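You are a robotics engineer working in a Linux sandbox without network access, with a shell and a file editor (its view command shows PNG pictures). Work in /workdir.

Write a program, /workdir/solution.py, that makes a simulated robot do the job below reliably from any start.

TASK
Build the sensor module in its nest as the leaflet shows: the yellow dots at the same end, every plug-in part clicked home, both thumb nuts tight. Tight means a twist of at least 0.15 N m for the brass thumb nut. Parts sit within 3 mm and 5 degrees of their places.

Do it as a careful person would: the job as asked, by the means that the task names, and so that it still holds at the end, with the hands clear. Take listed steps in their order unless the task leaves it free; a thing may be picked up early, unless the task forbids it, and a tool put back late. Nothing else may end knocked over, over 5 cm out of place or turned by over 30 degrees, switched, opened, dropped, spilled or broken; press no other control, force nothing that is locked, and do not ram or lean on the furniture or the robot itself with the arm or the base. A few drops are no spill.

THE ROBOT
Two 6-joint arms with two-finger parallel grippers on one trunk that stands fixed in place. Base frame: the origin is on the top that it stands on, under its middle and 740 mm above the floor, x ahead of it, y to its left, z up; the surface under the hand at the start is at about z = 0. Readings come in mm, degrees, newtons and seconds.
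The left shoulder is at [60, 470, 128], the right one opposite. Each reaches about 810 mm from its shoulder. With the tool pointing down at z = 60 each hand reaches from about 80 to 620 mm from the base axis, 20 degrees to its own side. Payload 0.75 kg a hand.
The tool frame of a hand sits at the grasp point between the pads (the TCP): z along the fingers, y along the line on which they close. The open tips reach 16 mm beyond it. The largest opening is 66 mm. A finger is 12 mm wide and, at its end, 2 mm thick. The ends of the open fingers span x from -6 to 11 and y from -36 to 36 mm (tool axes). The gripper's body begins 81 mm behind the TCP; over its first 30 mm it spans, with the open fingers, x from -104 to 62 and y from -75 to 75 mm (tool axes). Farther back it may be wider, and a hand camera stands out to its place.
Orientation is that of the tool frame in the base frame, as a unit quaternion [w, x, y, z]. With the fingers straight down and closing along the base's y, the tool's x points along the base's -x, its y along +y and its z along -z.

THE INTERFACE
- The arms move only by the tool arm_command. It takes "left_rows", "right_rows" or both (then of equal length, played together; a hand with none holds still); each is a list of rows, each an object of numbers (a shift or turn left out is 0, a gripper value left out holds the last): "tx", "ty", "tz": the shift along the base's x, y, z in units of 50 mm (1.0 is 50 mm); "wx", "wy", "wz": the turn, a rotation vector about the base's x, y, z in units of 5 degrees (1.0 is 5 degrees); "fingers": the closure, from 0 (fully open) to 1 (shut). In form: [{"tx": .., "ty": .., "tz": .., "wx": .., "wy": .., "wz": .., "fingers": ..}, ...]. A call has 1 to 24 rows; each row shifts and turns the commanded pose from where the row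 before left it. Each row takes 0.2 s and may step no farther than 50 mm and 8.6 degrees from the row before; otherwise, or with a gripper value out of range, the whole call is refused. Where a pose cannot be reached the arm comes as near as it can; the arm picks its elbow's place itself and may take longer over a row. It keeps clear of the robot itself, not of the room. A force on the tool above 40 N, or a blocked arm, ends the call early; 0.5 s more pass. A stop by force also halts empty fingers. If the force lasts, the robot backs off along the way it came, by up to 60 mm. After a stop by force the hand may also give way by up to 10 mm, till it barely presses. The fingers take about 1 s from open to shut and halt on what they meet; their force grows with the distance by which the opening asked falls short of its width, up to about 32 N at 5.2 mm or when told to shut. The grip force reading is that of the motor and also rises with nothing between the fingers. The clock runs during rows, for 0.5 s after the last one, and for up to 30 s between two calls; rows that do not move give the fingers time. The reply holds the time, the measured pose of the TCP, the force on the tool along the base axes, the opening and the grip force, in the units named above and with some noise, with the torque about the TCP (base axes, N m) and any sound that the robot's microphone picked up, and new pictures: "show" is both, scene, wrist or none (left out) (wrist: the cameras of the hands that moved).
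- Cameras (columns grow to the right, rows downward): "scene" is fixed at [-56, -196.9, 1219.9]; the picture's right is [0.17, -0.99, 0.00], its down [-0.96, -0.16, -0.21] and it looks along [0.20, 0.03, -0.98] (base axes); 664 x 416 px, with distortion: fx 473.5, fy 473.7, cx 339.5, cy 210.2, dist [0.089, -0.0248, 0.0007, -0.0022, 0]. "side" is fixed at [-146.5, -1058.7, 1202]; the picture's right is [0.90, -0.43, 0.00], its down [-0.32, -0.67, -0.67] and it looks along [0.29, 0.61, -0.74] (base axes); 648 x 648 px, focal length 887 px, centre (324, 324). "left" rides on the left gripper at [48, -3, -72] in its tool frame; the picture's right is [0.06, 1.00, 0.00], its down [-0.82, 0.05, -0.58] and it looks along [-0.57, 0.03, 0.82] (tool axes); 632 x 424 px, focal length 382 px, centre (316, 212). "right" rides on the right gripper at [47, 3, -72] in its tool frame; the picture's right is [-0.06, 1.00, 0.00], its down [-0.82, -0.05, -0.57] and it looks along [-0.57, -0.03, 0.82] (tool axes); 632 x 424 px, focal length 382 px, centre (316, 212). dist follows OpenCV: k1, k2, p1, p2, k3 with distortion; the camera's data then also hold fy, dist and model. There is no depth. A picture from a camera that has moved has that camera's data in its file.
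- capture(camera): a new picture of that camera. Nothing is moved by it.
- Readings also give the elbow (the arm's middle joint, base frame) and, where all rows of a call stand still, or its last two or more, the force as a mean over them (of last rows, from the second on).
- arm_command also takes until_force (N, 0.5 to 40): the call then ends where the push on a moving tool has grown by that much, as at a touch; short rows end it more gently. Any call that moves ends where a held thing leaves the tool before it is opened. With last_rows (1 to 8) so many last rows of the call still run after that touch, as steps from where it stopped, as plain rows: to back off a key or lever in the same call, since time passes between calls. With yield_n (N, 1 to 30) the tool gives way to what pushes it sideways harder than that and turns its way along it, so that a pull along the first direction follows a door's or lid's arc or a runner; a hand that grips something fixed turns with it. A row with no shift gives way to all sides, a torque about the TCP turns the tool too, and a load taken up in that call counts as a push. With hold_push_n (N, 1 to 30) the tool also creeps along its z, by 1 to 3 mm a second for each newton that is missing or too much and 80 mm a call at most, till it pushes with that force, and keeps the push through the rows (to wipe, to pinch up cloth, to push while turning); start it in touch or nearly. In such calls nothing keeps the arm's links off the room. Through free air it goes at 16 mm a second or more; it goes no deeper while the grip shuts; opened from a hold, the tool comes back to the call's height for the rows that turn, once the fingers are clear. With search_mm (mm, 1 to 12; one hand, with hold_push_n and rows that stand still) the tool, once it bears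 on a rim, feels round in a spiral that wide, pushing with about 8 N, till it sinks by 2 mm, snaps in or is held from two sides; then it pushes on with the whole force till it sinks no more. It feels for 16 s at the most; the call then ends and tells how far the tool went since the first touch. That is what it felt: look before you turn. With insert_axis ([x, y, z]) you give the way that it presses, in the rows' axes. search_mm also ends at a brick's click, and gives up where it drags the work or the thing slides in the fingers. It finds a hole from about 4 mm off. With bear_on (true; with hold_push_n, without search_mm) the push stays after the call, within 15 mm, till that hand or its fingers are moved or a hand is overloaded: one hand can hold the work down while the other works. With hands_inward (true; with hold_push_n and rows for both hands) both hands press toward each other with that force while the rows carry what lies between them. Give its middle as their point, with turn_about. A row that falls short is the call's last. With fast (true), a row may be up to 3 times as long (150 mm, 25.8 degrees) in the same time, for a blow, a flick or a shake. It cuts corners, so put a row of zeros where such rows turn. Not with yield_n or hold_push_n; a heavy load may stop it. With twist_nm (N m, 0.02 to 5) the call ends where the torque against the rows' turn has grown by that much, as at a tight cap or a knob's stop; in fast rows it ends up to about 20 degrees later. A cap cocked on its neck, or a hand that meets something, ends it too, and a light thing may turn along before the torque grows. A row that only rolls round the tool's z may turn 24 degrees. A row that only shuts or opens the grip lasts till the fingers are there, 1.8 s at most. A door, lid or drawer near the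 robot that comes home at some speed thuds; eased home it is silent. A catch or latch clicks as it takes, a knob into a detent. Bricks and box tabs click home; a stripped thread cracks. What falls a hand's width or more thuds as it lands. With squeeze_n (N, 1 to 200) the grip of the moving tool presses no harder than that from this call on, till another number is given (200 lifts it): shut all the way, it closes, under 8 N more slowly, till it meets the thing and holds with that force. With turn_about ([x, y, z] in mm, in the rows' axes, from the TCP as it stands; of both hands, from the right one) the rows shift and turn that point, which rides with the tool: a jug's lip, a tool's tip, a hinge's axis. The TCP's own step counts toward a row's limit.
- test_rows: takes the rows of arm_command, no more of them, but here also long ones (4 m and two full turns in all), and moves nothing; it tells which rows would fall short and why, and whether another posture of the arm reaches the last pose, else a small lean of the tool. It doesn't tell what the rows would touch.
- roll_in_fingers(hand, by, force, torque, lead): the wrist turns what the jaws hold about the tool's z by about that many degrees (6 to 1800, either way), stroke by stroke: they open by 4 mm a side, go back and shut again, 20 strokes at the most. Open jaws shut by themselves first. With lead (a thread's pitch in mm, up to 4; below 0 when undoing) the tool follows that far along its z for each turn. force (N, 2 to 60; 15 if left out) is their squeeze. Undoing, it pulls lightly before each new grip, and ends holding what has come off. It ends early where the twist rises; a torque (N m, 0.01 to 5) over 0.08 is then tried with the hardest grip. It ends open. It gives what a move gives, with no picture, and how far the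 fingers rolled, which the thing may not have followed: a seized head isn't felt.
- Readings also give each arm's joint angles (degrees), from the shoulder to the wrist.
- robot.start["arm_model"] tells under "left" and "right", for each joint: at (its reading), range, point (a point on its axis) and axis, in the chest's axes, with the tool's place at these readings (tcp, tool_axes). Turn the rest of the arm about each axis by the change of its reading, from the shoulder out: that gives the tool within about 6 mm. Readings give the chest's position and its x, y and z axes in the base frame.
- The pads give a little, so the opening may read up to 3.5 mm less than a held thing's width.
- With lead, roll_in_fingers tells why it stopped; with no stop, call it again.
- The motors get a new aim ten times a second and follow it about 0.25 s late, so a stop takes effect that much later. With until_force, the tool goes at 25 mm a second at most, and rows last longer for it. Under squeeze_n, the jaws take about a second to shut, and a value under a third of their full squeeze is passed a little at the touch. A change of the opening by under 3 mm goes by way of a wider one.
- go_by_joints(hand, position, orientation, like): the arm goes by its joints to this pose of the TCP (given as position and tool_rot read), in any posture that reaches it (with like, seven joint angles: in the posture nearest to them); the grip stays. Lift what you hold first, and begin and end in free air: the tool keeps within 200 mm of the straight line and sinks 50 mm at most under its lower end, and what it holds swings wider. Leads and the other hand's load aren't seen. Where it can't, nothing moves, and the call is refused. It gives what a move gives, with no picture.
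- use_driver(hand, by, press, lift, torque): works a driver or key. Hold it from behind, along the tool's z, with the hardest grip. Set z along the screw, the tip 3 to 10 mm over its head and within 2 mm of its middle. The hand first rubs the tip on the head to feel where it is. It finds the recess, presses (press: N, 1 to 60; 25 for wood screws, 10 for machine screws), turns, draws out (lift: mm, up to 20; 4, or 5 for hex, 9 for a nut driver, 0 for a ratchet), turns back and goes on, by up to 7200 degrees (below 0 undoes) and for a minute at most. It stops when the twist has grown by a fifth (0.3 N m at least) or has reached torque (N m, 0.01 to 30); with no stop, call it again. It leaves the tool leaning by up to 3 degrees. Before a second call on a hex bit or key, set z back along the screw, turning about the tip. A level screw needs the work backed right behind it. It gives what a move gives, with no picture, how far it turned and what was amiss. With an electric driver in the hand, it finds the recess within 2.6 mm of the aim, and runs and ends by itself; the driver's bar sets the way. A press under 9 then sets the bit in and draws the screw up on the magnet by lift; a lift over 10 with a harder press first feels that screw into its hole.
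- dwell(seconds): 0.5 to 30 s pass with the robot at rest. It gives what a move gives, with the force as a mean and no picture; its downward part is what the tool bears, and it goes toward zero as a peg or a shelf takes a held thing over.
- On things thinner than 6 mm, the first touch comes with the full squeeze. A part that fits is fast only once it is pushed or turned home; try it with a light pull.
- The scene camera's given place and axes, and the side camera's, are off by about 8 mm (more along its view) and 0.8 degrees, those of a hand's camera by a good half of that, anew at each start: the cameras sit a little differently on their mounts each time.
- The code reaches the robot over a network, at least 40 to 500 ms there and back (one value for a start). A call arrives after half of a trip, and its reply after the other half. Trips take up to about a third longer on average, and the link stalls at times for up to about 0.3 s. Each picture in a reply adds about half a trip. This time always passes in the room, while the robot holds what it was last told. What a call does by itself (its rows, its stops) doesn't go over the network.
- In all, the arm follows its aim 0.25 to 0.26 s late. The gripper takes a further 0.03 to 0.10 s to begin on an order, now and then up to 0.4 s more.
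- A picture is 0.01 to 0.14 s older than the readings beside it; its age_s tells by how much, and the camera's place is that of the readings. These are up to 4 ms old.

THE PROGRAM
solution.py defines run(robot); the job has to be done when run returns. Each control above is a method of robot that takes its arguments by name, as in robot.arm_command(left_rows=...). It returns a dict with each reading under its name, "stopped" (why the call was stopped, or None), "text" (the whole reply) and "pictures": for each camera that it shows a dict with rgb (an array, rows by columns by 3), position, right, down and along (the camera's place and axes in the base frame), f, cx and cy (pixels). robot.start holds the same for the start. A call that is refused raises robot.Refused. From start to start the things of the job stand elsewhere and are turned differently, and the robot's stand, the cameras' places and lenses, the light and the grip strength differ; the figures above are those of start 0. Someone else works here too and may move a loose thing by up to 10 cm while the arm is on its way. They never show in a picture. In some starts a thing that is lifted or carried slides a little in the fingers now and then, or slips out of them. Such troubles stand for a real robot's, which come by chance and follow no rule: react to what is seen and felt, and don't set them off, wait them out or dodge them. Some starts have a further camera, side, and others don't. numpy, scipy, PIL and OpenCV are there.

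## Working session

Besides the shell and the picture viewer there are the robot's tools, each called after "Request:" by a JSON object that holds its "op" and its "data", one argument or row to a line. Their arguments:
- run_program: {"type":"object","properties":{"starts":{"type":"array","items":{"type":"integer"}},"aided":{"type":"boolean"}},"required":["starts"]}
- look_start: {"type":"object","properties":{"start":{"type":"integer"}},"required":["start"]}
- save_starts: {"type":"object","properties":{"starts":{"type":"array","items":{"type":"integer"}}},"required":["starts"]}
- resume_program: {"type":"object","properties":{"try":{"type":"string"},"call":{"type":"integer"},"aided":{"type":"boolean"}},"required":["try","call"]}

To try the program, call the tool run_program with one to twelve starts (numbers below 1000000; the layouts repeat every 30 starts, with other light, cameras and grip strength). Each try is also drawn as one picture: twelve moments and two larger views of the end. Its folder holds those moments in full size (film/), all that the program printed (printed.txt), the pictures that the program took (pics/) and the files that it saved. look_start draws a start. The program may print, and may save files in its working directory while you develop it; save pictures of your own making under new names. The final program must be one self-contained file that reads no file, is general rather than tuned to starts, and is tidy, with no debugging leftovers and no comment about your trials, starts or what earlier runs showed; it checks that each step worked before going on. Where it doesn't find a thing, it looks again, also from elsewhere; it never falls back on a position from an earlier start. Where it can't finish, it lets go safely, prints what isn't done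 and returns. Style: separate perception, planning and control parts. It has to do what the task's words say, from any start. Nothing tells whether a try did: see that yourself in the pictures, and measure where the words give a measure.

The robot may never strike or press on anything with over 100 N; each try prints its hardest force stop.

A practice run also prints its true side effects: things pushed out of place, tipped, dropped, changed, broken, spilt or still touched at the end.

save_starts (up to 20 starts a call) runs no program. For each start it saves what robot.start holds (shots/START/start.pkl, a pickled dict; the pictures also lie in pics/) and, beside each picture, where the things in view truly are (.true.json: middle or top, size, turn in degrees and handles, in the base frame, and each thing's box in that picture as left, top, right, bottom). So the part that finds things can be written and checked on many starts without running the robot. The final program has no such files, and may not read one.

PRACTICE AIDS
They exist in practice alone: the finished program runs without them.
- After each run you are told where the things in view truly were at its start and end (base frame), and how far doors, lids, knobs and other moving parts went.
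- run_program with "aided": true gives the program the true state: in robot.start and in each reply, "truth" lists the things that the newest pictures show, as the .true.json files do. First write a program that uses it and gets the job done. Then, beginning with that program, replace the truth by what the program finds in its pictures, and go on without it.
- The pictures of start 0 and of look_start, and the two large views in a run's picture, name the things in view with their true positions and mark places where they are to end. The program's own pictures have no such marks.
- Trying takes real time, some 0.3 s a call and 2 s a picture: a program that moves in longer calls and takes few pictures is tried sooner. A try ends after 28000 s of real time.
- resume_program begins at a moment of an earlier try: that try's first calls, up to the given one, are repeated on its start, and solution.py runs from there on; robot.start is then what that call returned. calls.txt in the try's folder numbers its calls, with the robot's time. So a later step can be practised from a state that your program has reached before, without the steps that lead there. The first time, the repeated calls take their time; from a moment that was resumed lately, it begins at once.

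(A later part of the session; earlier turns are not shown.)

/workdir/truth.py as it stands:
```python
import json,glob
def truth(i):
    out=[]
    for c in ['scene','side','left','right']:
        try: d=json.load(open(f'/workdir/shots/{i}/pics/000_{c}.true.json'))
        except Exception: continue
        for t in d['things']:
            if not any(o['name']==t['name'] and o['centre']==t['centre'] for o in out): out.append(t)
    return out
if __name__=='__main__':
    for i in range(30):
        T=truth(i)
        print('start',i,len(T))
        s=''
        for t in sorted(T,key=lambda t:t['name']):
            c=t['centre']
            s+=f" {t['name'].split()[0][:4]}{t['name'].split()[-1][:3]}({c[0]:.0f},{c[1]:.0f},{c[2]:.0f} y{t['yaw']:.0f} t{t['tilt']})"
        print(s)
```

View /workdir/runs/003_start5/pics/000_side.png

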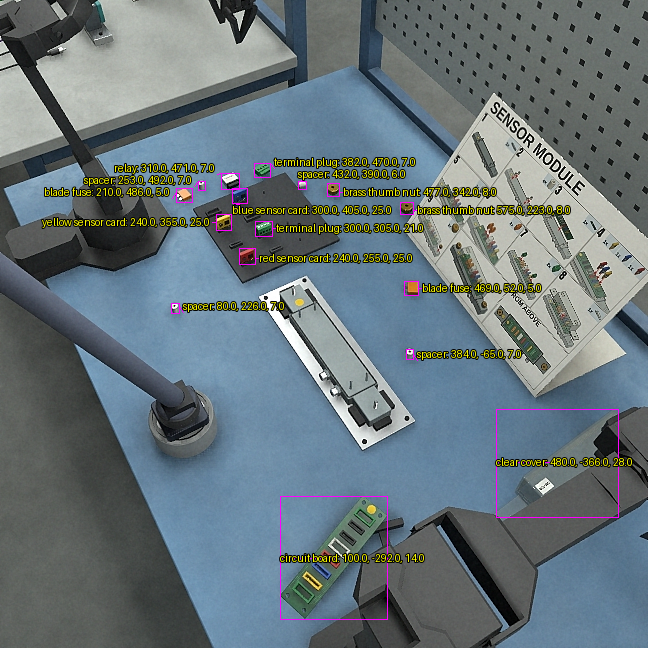

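```bash
cd /workdir; python3 -c "
import pickle,numpy as np
for i in range(30):
    d=pickle.load(open(f'shots/{i}/start.pkl','rb'))
    P=d['pictures']
    print(i,d['left_position'],d['right_position'],P['scene']['position'],P['scene']['f'],P['side']['position'] if 'side' in P else None,P['left']['f'],P['right']['f'],d['arm_model']['left']['point'][1],d['chest position'])
"
```

```text
0 [349.3, 231.6, 246.2] [339.9, -96.8, 221.3] [ -56.  -196.9 1219.9] 473.5 [ -146.5 -1058.7  1202. ] 382.5 382.5 [60.0, 470.0, 0.0] [-0.1, -0.2, 128.1]
1 [324.6, 142.2, 222.4] [315.3, -161.1, 222.7] [-183.3 -230.3 1478.2] 549.0 [-178.2  472.2  893.7] 382.5 382.5 [60.0, 470.0, 0.0] [-0.1, 0.1, 128.2]
2 [302.4, 402.3, 300.9] [395.9, -469.6, 204.7] [  -4.    92.8 1165.6] 424.8 [-138.5 -796.4 1285.3] 382.5 382.5 [60.0, 470.0, 0.0] [-0.1, 0.1, 128.0]
3 [346.3, 363.4, 285.1] [395.8, -469.4, 204.6] [-391.7  132.2 1406.2] 549.0 [-636.2 -888.2  820.5] 382.5 382.5 [60.0, 470.0, 0.0] [-0.0, 0.0, 128.0]
4 [277.5, 361.4, 311.8] [395.7, -469.7, 204.6] [-279.3 -163.2 1509.6] 501.0 [ -43.6  932.9 1269.2] 382.5 382.5 [60.0, 470.0, 0.0] [0.3, -0.1, 128.0]
5 [354.1, 478.4, 335.1] [395.9, -470.3, 205.0] [ -90.3   75.4 1532. ] 549.0 [ -76.8 -555.2  992.9] 382.5 382.5 [60.0, 470.0, 0.0] [0.1, -0.1, 127.9]
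6 [335.4, 383.2, 318.6] [395.7, -469.5, 204.5] [-331.4  -36.7 1418.2] 549.0 [-292.5 -538.1  843.9] 382.5 382.5 [60.0, 470.0, 0.0] [0.0, 0.0, 128.1]
7 [296.0, 332.2, 327.5] [396.2, -470.0, 204.7] [-150.7 -717.7  746.5] 509.4 [713.8 630.3 894.3] 382.5 382.5 [60.0, 470.0, 0.0] [-0.3, 0.1, 128.0]
8 [342.3, 446.9, 311.4] [395.8, -469.8, 204.1] [-188.5   41.8 1471.6] 511.0 [ 423.2   11.6 1138.3] 382.5 382.5 [60.0, 470.0, 0.0] [0.0, 0.1, 128.0]
9 [344.2, 451.6, 258.6] [395.6, -469.8, 204.4] [ -71.1  145.1 1095.7] 508.5 [-150.6 -486.2  931. ] 382.5 382.5 [60.0, 470.0, 0.0] [0.0, 0.1, 128.1]
10 [361.5, 210.6, 222.6] [348.2, -65.3, 220.4] [-135.4  217.8 1480.2] 549.0 [  776.1 -1115.3   887.8] 382.5 382.5 [60.0, 470.0, 0.0] [-0.1, 0.1, 128.1]
11 [304.7, 324.6, 275.6] [395.9, -470.3, 204.7] [ 299.4  -24.9 1131.3] 491.3 [-152.  -505.   940.8] 382.5 382.5 [60.0, 470.0, 0.0] [-0.1, -0.0, 128.3]
12 [269.7, 400.5, 288.5] [395.9, -469.8, 204.7] [-284.6    6.  1500.8] 549.0 [ 323.5   24.  1211.5] 382.5 382.5 [60.0, 470.0, 0.0] [0.2, -0.2, 127.9]
13 [312.9, 445.9, 291.3] [290.0, 5.0, 220.7] [  -9.   697.4 1041.8] 414.5 [-563.   932.4 1029.3] 382.5 382.5 [60.0, 470.0, 0.0] [-0.2, 0.2, 128.0]
14 [296.2, 380.4, 267.3] [395.9, -469.0, 204.5] [-157.5   26.9 1166.8] 513.6 [-280.6 -500.8  917.2] 382.5 382.5 [60.0, 470.0, 0.0] [0.2, -0.0, 128.1]
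15 [364.8, 205.3, 222.1] [328.3, -133.6, 258.4] [ -42.7 -224.3 1199. ] 487.5 [ 418.2 1041.8  910.6] 382.5 382.5 [60.0, 470.0, 0.0] [0.1, 0.1, 128.0]
16 [337.6, 402.2, 270.7] [395.8, -470.0, 204.3] [ 152.8  165.4 1145.8] 374.5 [-246.  -907.5 1072.5] 382.5 382.5 [60.0, 470.0, 0.0] [-0.1, -0.2, 127.9]
17 [367.1, 289.8, 223.3] [351.1, -46.1, 219.9] [-211.9   93.5 1447.8] 549.0 [-606.8 -827.7  887.9] 382.5 382.5 [60.0, 470.0, 0.0] [0.1, -0.1, 128.0]
18 [296.5, 295.8, 335.6] [288.3, -31.8, 264.5] [ -99.6  -76.1 1120.6] 521.5 [585.9 509.6 873.3] 382.5 382.5 [60.0, 470.0, 0.0] [0.2, -0.1, 128.0]
19 [324.6, 360.7, 266.0] [395.8, -469.9, 204.4] [  39.  -155.8 1524.6] 536.1 [-309.8 -534.9  844.8] 382.5 382.5 [60.0, 470.0, 0.0] [-0.0, 0.0, 128.1]
20 [342.0, 241.1, 223.6] [289.5, -18.4, 220.3] [ -42.7 -211.9 1234.9] 534.7 [-487.1  851.5  989.2] 382.5 382.5 [60.0, 470.0, 0.0] [0.1, 0.0, 128.1]
21 [285.0, 410.5, 307.8] [396.0, -469.9, 204.6] [ 370.   -22.1 1139.2] 437.5 [-239.4 -778.9 1125.6] 382.5 382.5 [60.0, 470.0, 0.0] [-0.0, -0.0, 127.9]
22 [340.0, 338.7, 255.6] [289.3, -13.8, 219.9] [ -13.7 -278.4 1216.2] 485.7 [-345.4  383.4  924.9] 382.5 382.5 [60.0, 470.0, 0.0] [-0.1, -0.0, 127.9]
23 [374.8, 418.9, 258.1] [396.2, -469.9, 204.3] [  24.3   81.2 1124.2] 406.5 [ 596.1   62.6 1462.8] 382.5 382.5 [60.0, 470.0, 0.0] [-0.1, 0.0, 128.0]
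24 [409.3, 351.4, 265.1] [344.0, -85.7, 220.6] [-191.7   49.1 1528.1] 549.0 [-252.   412.1  969.8] 382.5 382.5 [60.0, 470.0, 0.0] [-0.0, 0.1, 128.1]
25 [336.4, 332.3, 223.8] [289.8, -14.5, 220.2] [-142.3  -25.3 1173.1] 488.7 [ 894.4 -254.1 1019.5] 382.5 382.5 [60.0, 470.0, 0.0] [-0.1, -0.1, 128.2]
26 [299.2, 410.0, 319.6] [396.0, -469.9, 204.4] [ -68.7 -136.4 1204.3] 446.2 [ 697.  -132.3 1534.9] 382.5 382.5 [60.0, 470.0, 0.0] [0.1, -0.1, 128.1]
27 [342.0, 445.3, 298.2] [395.8, -470.1, 204.6] [ -47.7  152.7 1085.2] 442.8 [ 573.8   60.6 1418.9] 382.5 382.5 [60.0, 470.0, 0.0] [-0.0, 0.0, 127.8]
28 [374.8, 313.2, 277.5] [289.0, -28.0, 247.4] [ 328.1  -70.  1209.8] 519.9 [-72.5 489.6 935.3] 382.5 382.5 [60.0, 470.0, 0.0] [0.0, -0.0, 127.9]
29 [333.9, 326.3, 288.6] [350.3, -52.2, 220.3] [  81.1   14.1 1233.3] 407.9 [-403.2  530.6  751.9] 382.5 382.5 [60.0, 470.0, 0.0] [0.0, -0.1, 128.0]
```

```bash
cd /workdir; cat > solution.py <<'E'
import numpy as np, os, sys
from scipy.spatial.transform import Rotation as Rot
def R_of(q): return Rot.from_quat([q[1],q[2],q[3],q[0]]).as_matrix()
DOWN=np.diag([-1.,1,-1])
def ori(yaw=0,pitch=0):
    return Rot.from_euler('z',yaw,degrees=True).as_matrix()@Rot.from_euler('y',-pitch,degrees=True).as_matrix()@DOWN
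class Arm:
    def __init__(s,robot,side):
        s.r=robot;s.side=side;s.last=robot.start
        s.p=np.array(robot.start[side+'_position']);s.R=R_of(robot.start[side+'_tool_rot'])
    def go(s,p,R,show='none',**kw):
        d=np.array(p)-s.p; w=Rot.from_matrix(R@s.R.T).as_rotvec(degrees=True)
        n=int(max(1,np.ceil(np.linalg.norm(d)/40),np.ceil(np.linalg.norm(w)/8)))
        rows=[dict(tx=d[0]/n/50,ty=d[1]/n/50,tz=d[2]/n/50,wx=w[0]/n/5,wy=w[1]/n/5,wz=w[2]/n/5)]*n
        for i in range(0,n,24):
            o=s.r.arm_command(**{s.side+'_rows':rows[i:i+24]},show=show,**kw)
        s.p=np.array(p,float);s.R=R
        e=np.array(o[s.side+'_position'])-s.p
        print(s.side,p,'err',e.round(1),Rot.from_matrix(R_of(o[s.side+'_tool_rot'])@R.T).as_rotvec(degrees=True).round(1),o['stopped'],o[s.side+'_contact_force'],o[s.side+'_joint angles'],o['clock'])
        return o
def run(robot):
    print(os.getcwd(),os.listdir('.'),os.path.exists('/workdir/truth.py'),sys.version,os.cpu_count())
    print([m for m in dir(robot) if not m.startswith('_')])
    L=Arm(robot,'left');R=Arm(robot,'right')
    o=L.go([400,130,260],ori(0,25),'wrist')
    print(o['text'])
    L.go([430,120,200],ori(-10,30),'wrist')
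    L.go([430,30,200],ori(-10,30),'wrist')
    L.go([430,30,130],ori(-10,30),'wrist')
    L.go([430,120,130],ori(-10,30),'wrist')
    L.go([300,100,130],ori(0,-30),'wrist')
    L.go([300,100,60],ori(0,-30),'wrist')
    L.go([240,100,70],ori(0,0),'wrist')
    L.go([240,300,130],ori(0,-30),'wrist')
    L.go([300,300,130],ori(0,-30),'wrist')
    L.go([300,400,200],ori(0,0),'wrist')
    R.go([430,-130,200],ori(10,30),'wrist')
    R.go([430,-50,200],ori(10,30),'wrist')
    R.go([430,-50,130],ori(10,30),'wrist')
    R.go([430,-130,130],ori(10,30),'wrist')
    R.go([300,-100,130],ori(0,-30),'wrist')
    R.go([300,-100,60],ori(0,-30),'wrist')
    R.go([240,-100,70],ori(0,0),'wrist')
    R.go([150,-250,150],ori(50,-30),'wrist')
    R.go([150,-250,80],ori(50,-30),'wrist')
    R.go([400,-366,200],ori(0,0),'wrist')
    robot.capture(camera='scene')
E
```

```text
(no output)
```

Request:
{"op": "run_program", "data": {
  "starts": [5],
  "aided": true
}}

```text
start 5: the program ran to its end; ended at 33 s after 22 calls; force stops 0; side effects: none; picture: runs/004_start5/film.png
truly, at the start (base frame, mm): circuit board middle [100.0, -292.0, 14.0], turned -161.0 degrees; clear cover middle [480.0, -366.0, 28.0], turned -175.0 degrees; spacer middle [432.0, 390.0, 6.0], turned -93.0 degrees; spacer middle [80.0, 226.0, 7.0], turned -130.0 degrees; spacer middle [384.0, -65.0, 7.0], turned -112.0 degrees; spacer middle [253.0, 492.0, 7.0], turned 59.0 degrees; terminal plug middle [382.0, 470.0, 7.0], turned 101.0 degrees; blade fuse middle [210.0, 486.0, 5.0], turned 5.0 degrees; blade fuse middle [469.0, 52.0, 5.0], turned -33.0 degrees; relay middle [310.0, 471.0, 7.0], turned 65.0 degrees; red sensor card middle [240.0, 255.0, 25.0], turned -90.0 degrees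; blue sensor card middle [300.0, 405.0, 25.0], turned -90.0 degrees; yellow sensor card middle [240.0, 355.0, 25.0], turned -90.0 degrees; terminal plug middle [300.0, 305.0, 21.0], turned -90.0 degrees; brass thumb nut middle [477.0, 342.0, 8.0], turned 101.0 degrees; brass thumb nut middle [575.0, 223.0, 8.0], turned -47.0 degrees
truly, at the end (base frame, mm): circuit board middle [100.0, -292.0, 14.0], turned -161.0 degrees; clear cover middle [480.0, -366.0, 28.0], turned -175.0 degrees; spacer middle [432.0, 390.0, 6.0], turned -93.0 degrees; spacer middle [80.0, 226.0, 7.0], turned -130.0 degrees; spacer middle [384.0, -65.0, 7.0], turned -112.0 degrees; spacer middle [253.0, 492.0, 7.0], turned 59.0 degrees; terminal plug middle [382.0, 470.0, 7.0], turned 101.0 degrees; blade fuse middle [210.0, 486.0, 5.0], turned 5.0 degrees; blade fuse middle [469.0, 52.0, 5.0], turned -33.0 degrees; relay middle [310.0, 471.0, 7.0], turned 65.0 degrees; red sensor card middle [240.0, 255.0, 25.0], turned -90.0 degrees; blue sensor card middle [300.0, 405.0, 25.0], turned -90.0 degrees; yellow sensor card middle [240.0, 355.0, 25.0], turned -90.0 degrees; terminal plug middle [300.0, 305.0, 21.0], turned -90.0 degrees; brass thumb nut middle [477.0, 342.0, 8.0], turned 101.0 degrees; brass thumb nut middle [575.0, 223.0, 8.0], turned -47.0 degrees
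, -21.8, 63.0, 47.7] 3.5
left [430, 30, 200] err [-1.8  1.9 -5.5] [ 0.7  0.2 -0.1] None [-11.1, 17.8, -7.3] [57.3, 30.0, 0.0, 58.0, -22.7, 72.5, 50.1] 4.8
left [430, 30, 130] err [-2.2  0.2  2.9] [0.3 0.1 0.1] None [2.9, -1.2, 5.9] [57.6, 31.1, 0.0, 68.1, -24.9, 62.2, 55.8] 5.9
left [430, 120, 130] err [ -3.9  -1.1 -15.2] [1.7 1.1 0.1] None [10.6, -14.0, 0.4] [51.4, 18.7, 0.0, 91.3, -25.3, 51.5, 53.8] 7.1
left [300, 100, 130] err [-1.6  1.5 -0.8] [ 0.8 -0.8 -0.5] None [-13.8, 15.6, -4.6] [47.9, 30.9, 0.0, 68.9, 21.0, 100.7, 47.7] 9.4
left [300, 100, 60] err [-2.   0.5  4.8] [ 0.5 -0.5 -0.3] None [2.0, -3.3, 5.0] [47.8, 34.5, 0.0, 75.5, 21.0, 91.1, 44.1] 10.4
left [240, 100, 70] err [-1.5  3.4 -9.7] [1.9 0.6 0. ] None [6.6, -15.5, -0.8] [64.2, 17.6, 0.0, 99.3, -0.3, 65.1, 64.3] 11.9
left [240, 300, 130] err [ 0.5 -2.8 -2.5] [ 0.9 -0.2  0.1] None [10.7, -8.1, -1.8] [32.0, -0.2, 0.0, 115.4, 14.7, 91.1, 29.1] 13.8
left [300, 300, 130] err [-5.7 -0.2  2.5] [ 0.1 -0.3  0.1] None [-11.9, 4.9, -2.6] [27.2, 7.1, 0.0, 104.9, 13.0, 94.8, 25.2] 14.8
left [300, 400, 200] err [-1.7 -1.5 -2.1] [ 0.2  1.1 -0.3] None [9.9, -3.7, 5.4] [16.6, -19.8, 0.0, 116.1, 0.1, 84.8, 16.3] 16.3
right [430, -130, 200] err [-1.9 -4.7 -3.6] [-0.6  0.3 -0.4] None [-9.8, -11.2, -4.5] [49.8, 12.2, 0.0, 85.2, -21.7, 61.3, 46.9] 18.8
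right [430, -50, 200] err [ 0.  -4.1 -3.8] [-0.6  0.  -0.2] None [-10.9, -16.2, -5.2] [55.9, 25.8, 0.0, 64.7, -22.8, 69.8, 50.0] 19.8
right [430, -50, 130] err [-0.5 -2.   3.9] [-0.2 -0.2 -0.1] None [0.8, 2.1, 5.5] [56.0, 27.2, 0.0, 74.5, -25.2, 59.0, 55.5] 20.9
right [430, -130, 130] err [  0.8   0.5 -14.2] [-1.8  0.9 -0.1] None [11.0, 13.4, -1.4] [50.1, 17.6, 0.0, 92.9, -25.3, 50.4, 52.8] 22.0
right [300, -100, 130] err [ 0.3 -1.6  0. ] [-0.7 -1.3  0.2] None [-14.1, -14.6, -3.0] [47.7, 30.9, 0.0, 68.7, 20.8, 100.6, 47.9] 24.2
right [300, -100, 60] err [0.6 0.1 3.6] [-0.4 -1.  -0.1] None [2.2, 1.9, 6.8] [47.7, 34.7, 0.0, 75.3, 20.9, 90.7, 44.2] 25.4
right [240, -100, 70] err [  0.2  -1.8 -11.1] [-1.9  0.3 -0.2] None [7.6, 14.1, -1.5] [64.2, 18.0, 0.0, 99.0, -0.6, 65.0, 64.6] 26.9
right [150, -250, 150] err [ 2.9  1.8 -2.1] [-0.7 -0.2 -0.6] None [6.9, 12.9, -0.6] [62.3, -0.2, 0.0, 111.3, 6.1, 98.7, 12.4] 29.1
right [150, -250, 80] err [ 1.3 -0.1  8.1] [ 0.5 -0.7 -0.4] None [1.7, 1.3, 6.7] [62.4, 3.7, 0.0, 118.8, 6.1, 86.1, 10.8] 30.2
right [400, -366, 200] err [-5.2 -1.6  1.6] [-0.5  0.1  0.6] None [-11.5, -4.1, -2.9] [17.2, -1.4, 0.0, 96.7, -0.4, 84.9, 16.6] 32.5
```

```bash
cd /workdir; ls runs/004_start5 runs/004_start5/pics; head -c 2500 runs/004_start5/printed.txt; head -5 runs/004_start5/calls.txt; cat > mont.py <<'E'
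import sys,cv2,numpy as np,os
def mont(files,out,cols=2,scale=1.0):
    ims=[cv2.imread(f) if isinstance(f,str) else f for f in files]
    ims=[cv2.resize(i,None,fx=scale,fy=scale,interpolation=cv2.INTER_AREA if scale<1 else cv2.INTER_CUBIC) for i in ims]
    H=max(i.shape[0] for i in ims);W=max(i.shape[1] for i in ims)
    rows=(len(ims)+cols-1)//cols
    c=np.zeros((H*rows,W*cols,3),np.uint8)
    for j,im in enumerate(ims):
        y,x=(j//cols)*H,(j%cols)*W
        c[y:y+im.shape[0],x:x+im.shape[1]]=im
        if isinstance(files[j],str): cv2.putText(c,os.path.basename(files[j])[:-4],(x+4,y+14),0,0.45,(0,255,255),1)
    cv2.imwrite(out,c)
if __name__=='__main__':
    mont(sys.argv[4:],sys.argv[1],int(sys.argv[2]),float(sys.argv[3]))
E
```

```text
runs/004_start5:
calls.txt
film
film.png
pics
printed.txt
solution.py

runs/004_start5/pics:
000_left.json
000_left.png
000_right.json
000_right.png
000_scene.json
000_scene.png
000_side.json
000_side.png
001_left.json
001_left.png
002_left.json
002_left.png
003_left.json
003_left.png
004_left.json
004_left.png
006_left.json
006_left.png
007_left.json
007_left.png
008_left.json
008_left.png
009_left.json
009_left.png
011_left.json
011_left.png
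012_left.json
012_left.png
013_left.json
013_left.png
014_right.json
014_right.png
016_right.json
016_right.png
017_right.json
017_right.png
018_right.json
018_right.png
019_right.json
019_right.png
021_right.json
021_right.png
022_right.json
022_right.png
023_right.json
023_right.png
024_right.json
024_right.png
026_right.json
026_right.png
027_scene.json
027_scene.png
/workdir/runs/004_start5 ['.link', 'solution.py', 'printed.txt', 'pics'] True 3.13.15 (main, Aug  5 2026, 12:25:43) [GCC 15.3.0] 2
['Refused', 'start']
left [400, 130, 260] err [-4.4  2.7 -1.9] [0.9 0.4 0.2] None [-10.0, 12.7, -6.8] [53.4, 13.0, 0.0, 70.7, -20.3, 82.3, 53.6] 2.4
clock: 2.4
left_position: [395.6, 132.7, 258.1]
left_tool_rot: [0.213, 0.0, 0.977, 0.008]
left_contact_force: [-10.0, 12.7, -6.8]
left_moment: [0.3, 0.36, 0.12]
left_width: 66.0
left_grip_force: 0.1
left_joint angles: [53.4, 13.0, 0.0, 70.7, -20.3, 82.3, 53.6]
left_elbow: [135.0, 368.8, 406.9]
right_position: [395.9, -470.3, 205.0]
right_tool_rot: [-0.004, -0.002, 1.0, -0.001]
right_contact_force: [-0.5, -0.1, 0.9]
right_moment: [0.07, 0.14, 0.02]
right_width: 66.0
right_grip_force: 0.1
right_joint angles: [0.0, -3.9, 0.0, 99.0, -0.1, 85.4, -0.2]
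right_elbow: [98.9, -469.9, 431.0]
left joints allow a turn about the tool's z of: [220.0, -120.0]
chest position: [0.1, -0.1, 127.9]
chest axes: [[1.0, 0.0, 0.0], [0.0, 1.0, 0.0], [0.0, 0.0, 1.0]]
left [430, 120, 200] err [-3.  -1.2  2.7] [ 0.1 -0.   0.3] None [0.3, -2.2, 4.9] [51.2, 14.0, 0.0, 81.5, -21.8, 63.0, 47.7] 3.5
left [430, 30, 200] err [-1.8  1.9 -5.5] [ 0.7  0.2 -0.1] None [-11.1, 17.8, -7.3] [57.3, 30.0, 0.0, 58.0, -22.7, 72.5, 50.1] 4.8
left [430, 30, 130] err [-2.2  0.2  2.9] [0.3 0.1 0.1] None [2.9, -1.2, 5.9] [57.6, 31.1, 0.0, 68.1, -24.9, 62.2, 55.8] 5.9
left [430, 120, 130] err [ -3.9  -1.1 -15.2] [1.7 1.1 0.1] None [10.6, -14.0, 0.4] [51.4, 18.7, 0.0, 91.3, -25.3, 51.5, 53.8] 7.1
left [300, 100, 130] err [-1.6  1.5 -0.8] [ 0.8 -0.8 -0.5] None [-13.8, 15.6, -4.6] [47.9, 30.9, 0.0, 68.9, 21.0, 100.7, 47.7] 9.4
left [300, 100, 60] err [-2.   0.5  4.8] [ 0.5 -0.5 -0.3] None [2.0, -3.3, 5.0] [47.8, 34.5, 0.0, 75.5, 21.0, 91.1, 44.1] 10.4
left [240, 100, 70] err [-1.5  3.4 -9.7] [1.9 0.6 0. ] None [6.6, -15.5, -0.8] [64.2, 17.6, 0.0, 99.3, -0.3, 65.1, 64.3] 11.9
left [240, 300, 130] err [ 0.5 -2.8 -2.5] [ 0.9 -0.2  0.1] None [10.7, -8.1, -1.8] [32.0, -0.2, 0.0, 115.4, 14.7, 91.1, 29.1] 13.8
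left [300, 300, 130] err [-5.7 -0.2  2.5] [ 0.1 -0.3  0.1] None [-11.9, 4.9, -2.6] [27.2, 7.1, 0.0, 104.9, 13.0, 94.8, 25.2] 14.8
left [300, 400, 200] err [-1.7 -1.5 -2.1] [ 0.2  1.1 -0.3] None [9.9, -3.7, 5.4] [16.6, -19.8, 0.0, 116.1, 0.1, 84.8, 16.3] 16.3
right [430, -130, 200] err [-1.9 -4.7 -3.6] [-0.6  0.3 -0.4] None [-9.8, -11.2, -4.5] [49.8, 12.2, 0.0, 85.2, -21.7, 61.3, 46.9] 18.8
right [430, -50, 200] err [ 0.  -4.1 -3.8] [-0.6 1 2.4 s arm_command
2 3.5 s arm_command
3 4.8 s arm_command
4 5.9 s arm_command
5 7.1 s arm_command
```

```bash
cd /workdir; P=runs/004_start5/pics; python3 -c "
import cv2
from mont import mont
P='$P/'
mont([cv2.imread(P+f+'.png')[::-1,::-1] for f in ['001_left','002_left','003_left','004_left','006_left','017_right']],'pics/a.png',2,1.3)
mont([cv2.imread(P+f+'.png')[::-1,::-1] for f in ['007_left','008_left','009_left','011_left','021_right','022_right']],'pics/b.png',2,1.3)
"
```

```text
(no output)
```

View /workdir/pics/a.png

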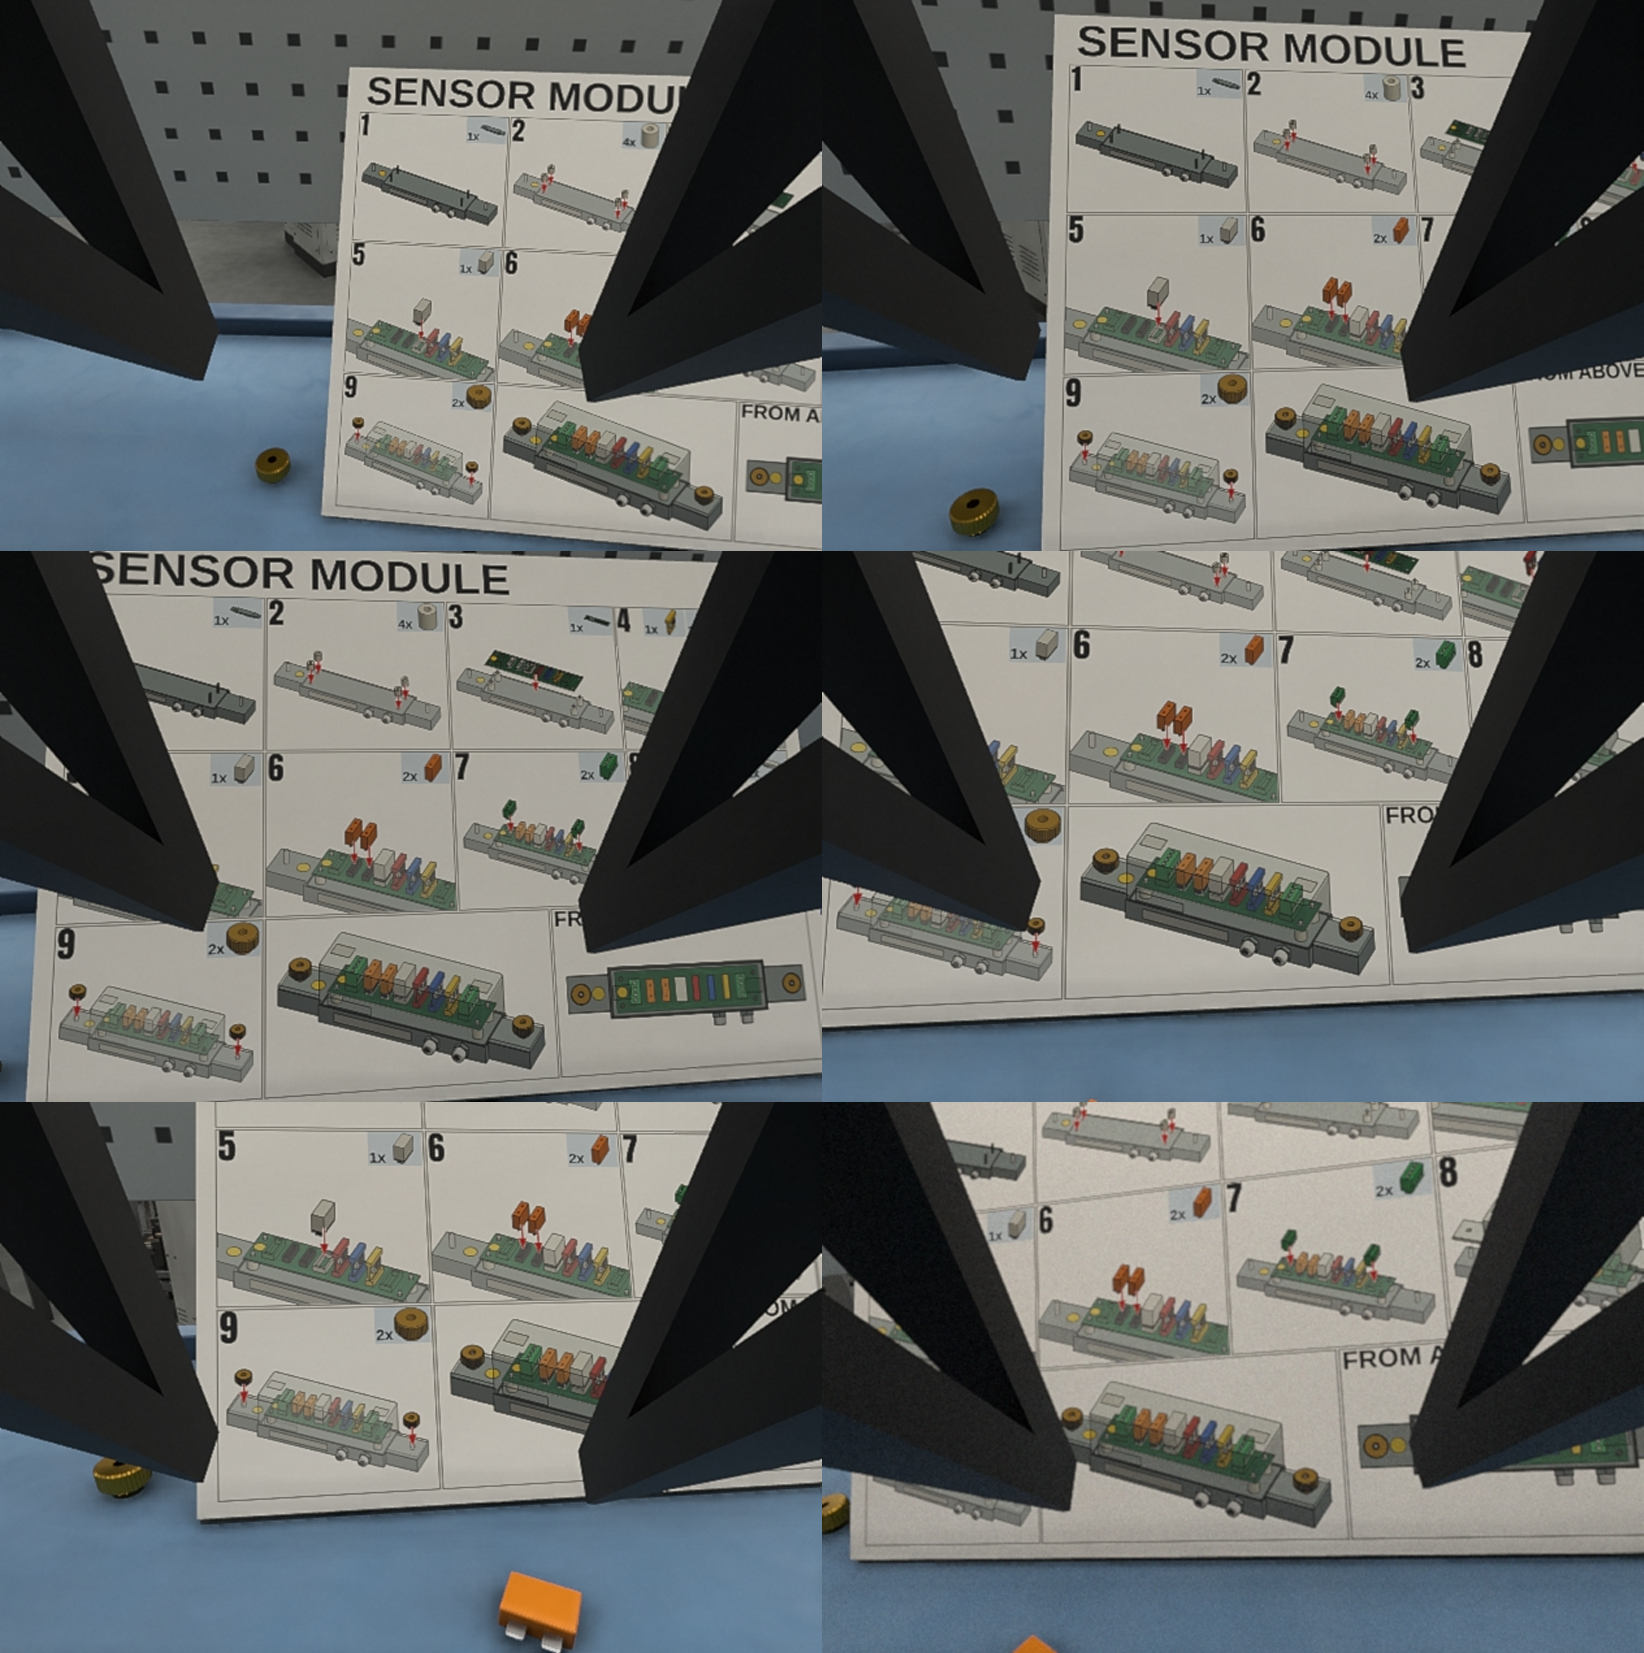

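View /workdir/pics/b.png

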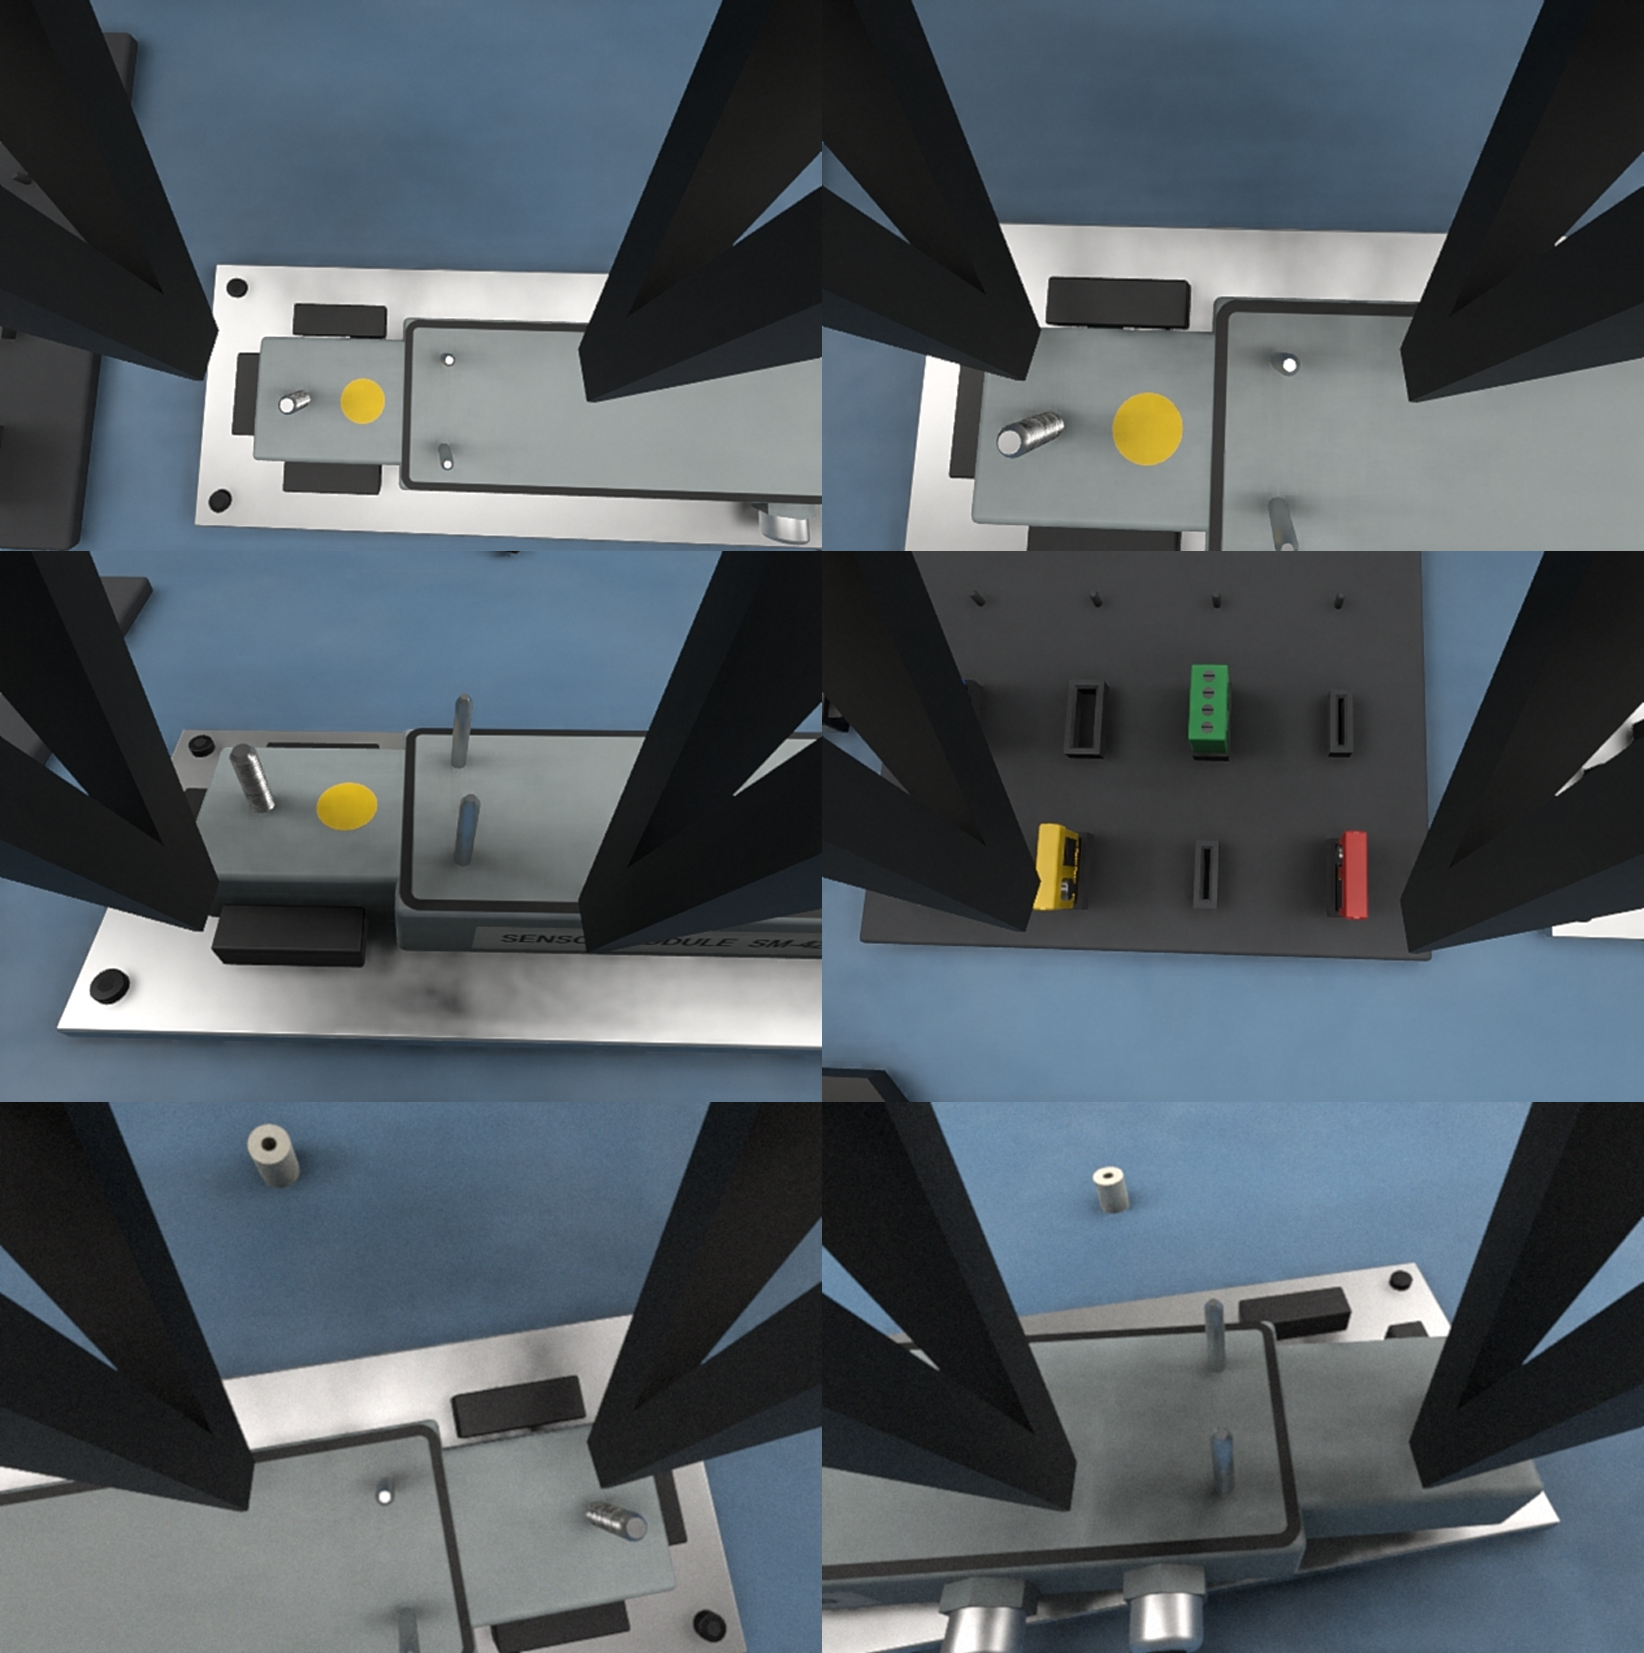

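```bash
cd /workdir; P=runs/004_start5/pics; python3 -c "
import cv2
from mont import mont
P='$P/'
mont([cv2.imread(P+f+'.png')[::-1,::-1] for f in ['012_left','013_left','023_right','024_right','026_right','016_right']],'pics/a.png',2,1.1)
"; ls $P | grep 02; cat runs/004_start5/calls.txt | tail -8
```

```text
002_left.json
002_left.png
021_right.json
021_right.png
022_right.json
022_right.png
023_right.json
023_right.png
024_right.json
024_right.png
026_right.json
026_right.png
027_scene.json
027_scene.png
15 22.0 s arm_command
16 24.2 s arm_command
17 25.4 s arm_command
18 26.9 s arm_command
19 29.1 s arm_command
20 30.2 s arm_command
21 32.5 s arm_command
22 32.6 s capture
```

View /workdir/pics/a.png

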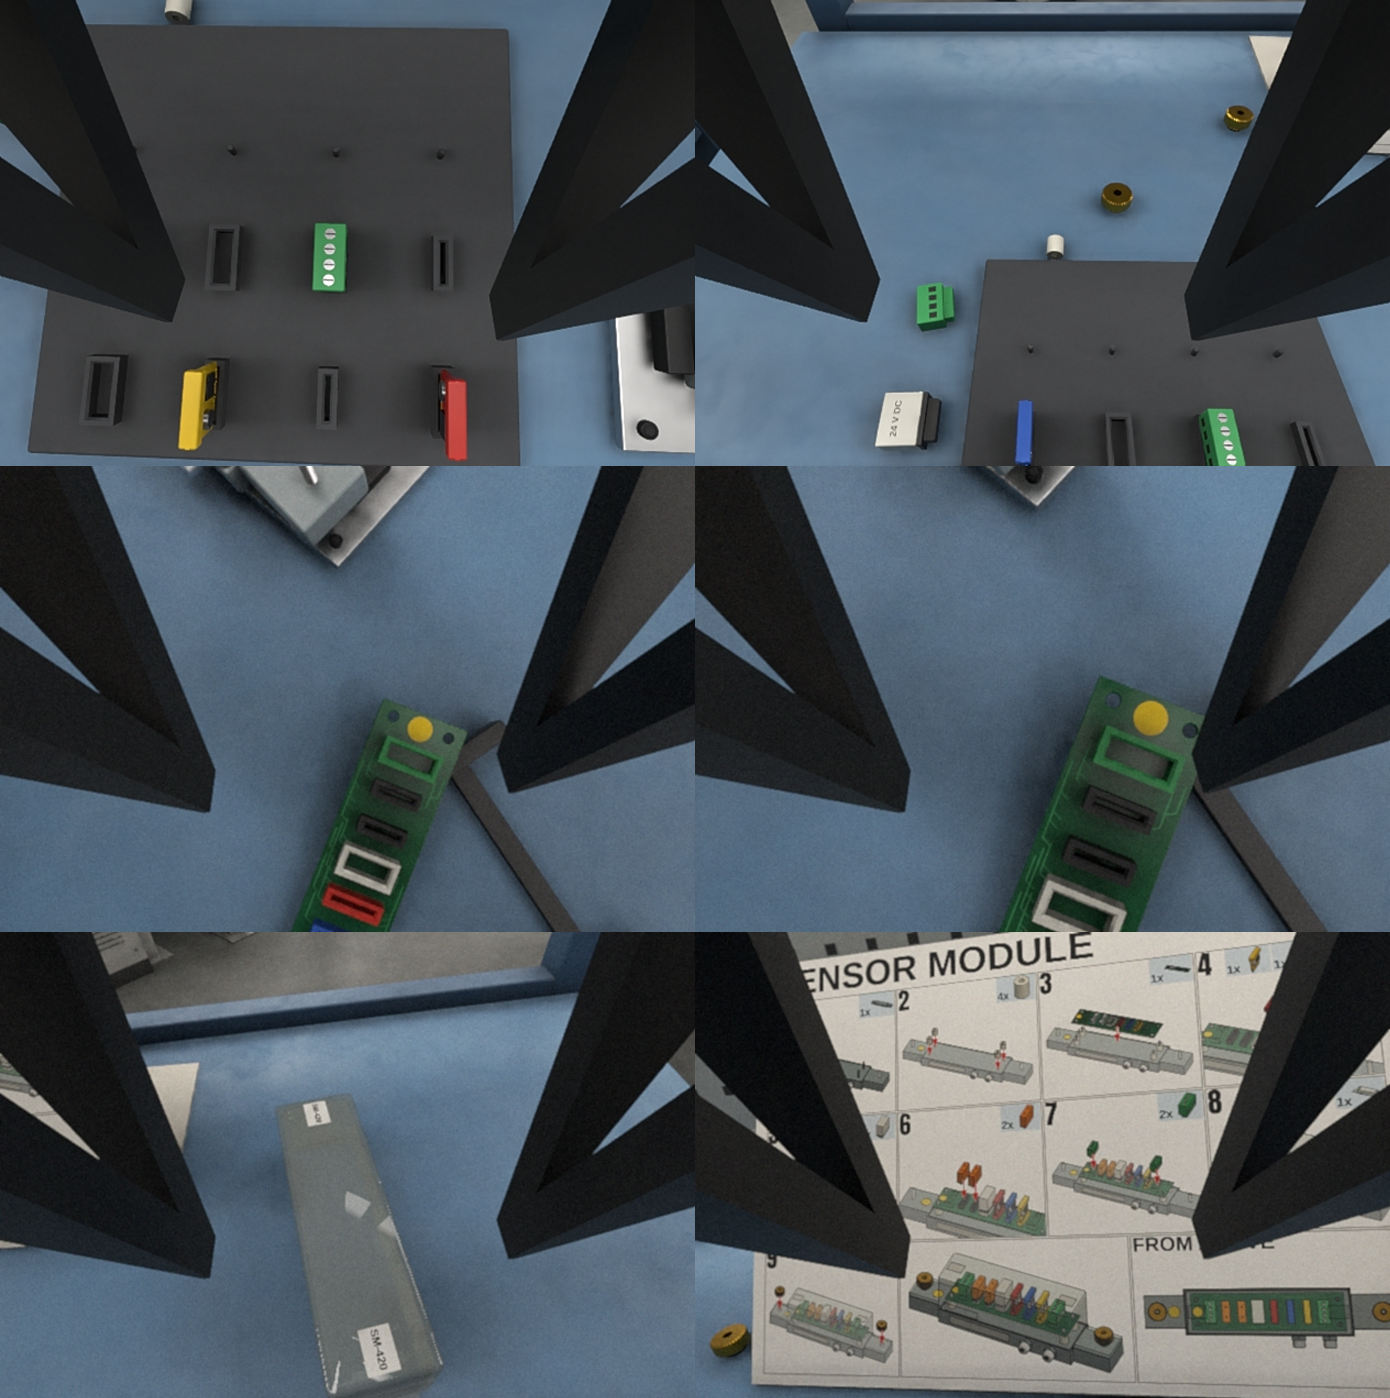

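```bash
mkdir -p /workdir/dev; cd /workdir; cat > dev/kin0.py <<'E'
import numpy as np, pickle
from scipy.spatial.transform import Rotation as Rot
def R_of(q): return Rot.from_quat([q[1],q[2],q[3],q[0]]).as_matrix()
DOWN=np.diag([-1.,1,-1])
def rv(v): return Rot.from_rotvec(v,degrees=True).as_matrix()
def ori(yaw=0,pitch=0,roll=0):
    return rv([0,0,yaw])@rv([0,-pitch,0])@rv([roll,0,0])@DOWN
J6=[0,1,3,4,5,6]
class Kin:
    def __init__(s,start,side):
        m=start['arm_model'][side]
        s.q0=np.array(m['at'])[J6]; s.pt=np.array(m['point'])[J6]+[0,0,128]; s.ax=np.array(m['axis'])[J6]
        s.ax/=np.linalg.norm(s.ax,axis=1)[:,None]
        s.tcp=np.array(m['tcp'])+[0,0,128]; s.R0=Rot.from_matrix(np.array(m['tool_axes']).T).as_matrix()
    def fk(s,q,jac=False):
        R=np.eye(3);t=np.zeros(3);A=[];P=[]
        for i in range(6):
            A.append(R@s.ax[i]);P.append(R@s.pt[i]+t)
            r=rv(s.ax[i]*(q[i]-s.q0[i])); t=t+R@(s.pt[i]-r@s.pt[i]); R=R@r
        p=R@s.tcp+t; Rt=R@s.R0
        if not jac: return p,Rt
        A=np.array(A);P=np.array(P)
        return p,Rt,np.vstack([np.cross(A,p-P).T,A.T])
    def ik(s,p,R,q):
        q=np.array(q,float)
        for _ in range(30):
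            p1,R1,J=s.fk(q,True)
            e=np.r_[p-p1,Rot.from_matrix(R@R1.T).as_rotvec()]
            d=np.degrees(np.linalg.solve(J,e)); q+=d*min(1,20/max(1e-9,abs(d).max()))
            if abs(d).max()<1e-5: break
        return q
class Arm:
    def __init__(s,robot,side,log):
        s.r=robot;s.side=side;s.log=log;s.k=Kin(robot.start,side)
        s.p=np.array(robot.start[side+'_position']);s.R=R_of(robot.start[side+'_tool_rot']);s.q=s.k.q0.copy()
    def go(s,p,R,show='none',still=0,tag='',fingers=None,nmin=1,**kw):
        d=np.array(p)-s.p; w=Rot.from_matrix(R@s.R.T).as_rotvec(degrees=True)
        n=int(max(nmin,np.ceil(np.linalg.norm(d)/40),np.ceil(np.linalg.norm(w)/8)))
        row=dict(tx=d[0]/n/50,ty=d[1]/n/50,tz=d[2]/n/50,wx=w[0]/n/5,wy=w[1]/n/5,wz=w[2]/n/5)
        if fingers is not None: row['fingers']=fingers
        rows=[row]*n+[dict(tx=0)]*still
        for i in range(0,len(rows),24):
            o=s.r.arm_command(**{s.side+'_rows':rows[i:i+24]},show=show if i+24>=len(rows) else 'none',**kw)
        s.p=np.array(p,float);s.R=R; s.q=s.k.ik(s.p,R,np.array(o[s.side+'_joint angles'])[J6])
        s.log.append(dict(side=s.side,tag=tag,p=s.p,R=R,q=s.q.copy(),o=o))
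        return o
    def goq(s,q,**kw): return s.go(*s.k.fk(q),**kw)
E
cat > solution.py <<'E'
import sys; sys.path.insert(0,'/workdir/dev')
from kin0 import *
def run(robot):
    log=[]
    L=Arm(robot,'left',log)
    for P in ([260,100,150],[300,350,130]):
        L.go(P,ori(0,0),still=3)
        q0=L.q.copy()
        for j in range(6):
            for d in [3,2.7,2.4,2.1,1.8,1.5,1.2,.9,.6,.3,0,-.1,-.2,-.3,-3,0]:
                q=q0.copy();q[j]+=d
                L.goq(q,tag=f'j{j}',still=0)
        for k in range(4): L.goq(q0,tag='wait',still=5)
    for e in log: e['o'].pop('pictures',None)
    pickle.dump((robot.start,log),open('log.pkl','wb'))
E
```

```text
(no output)
```

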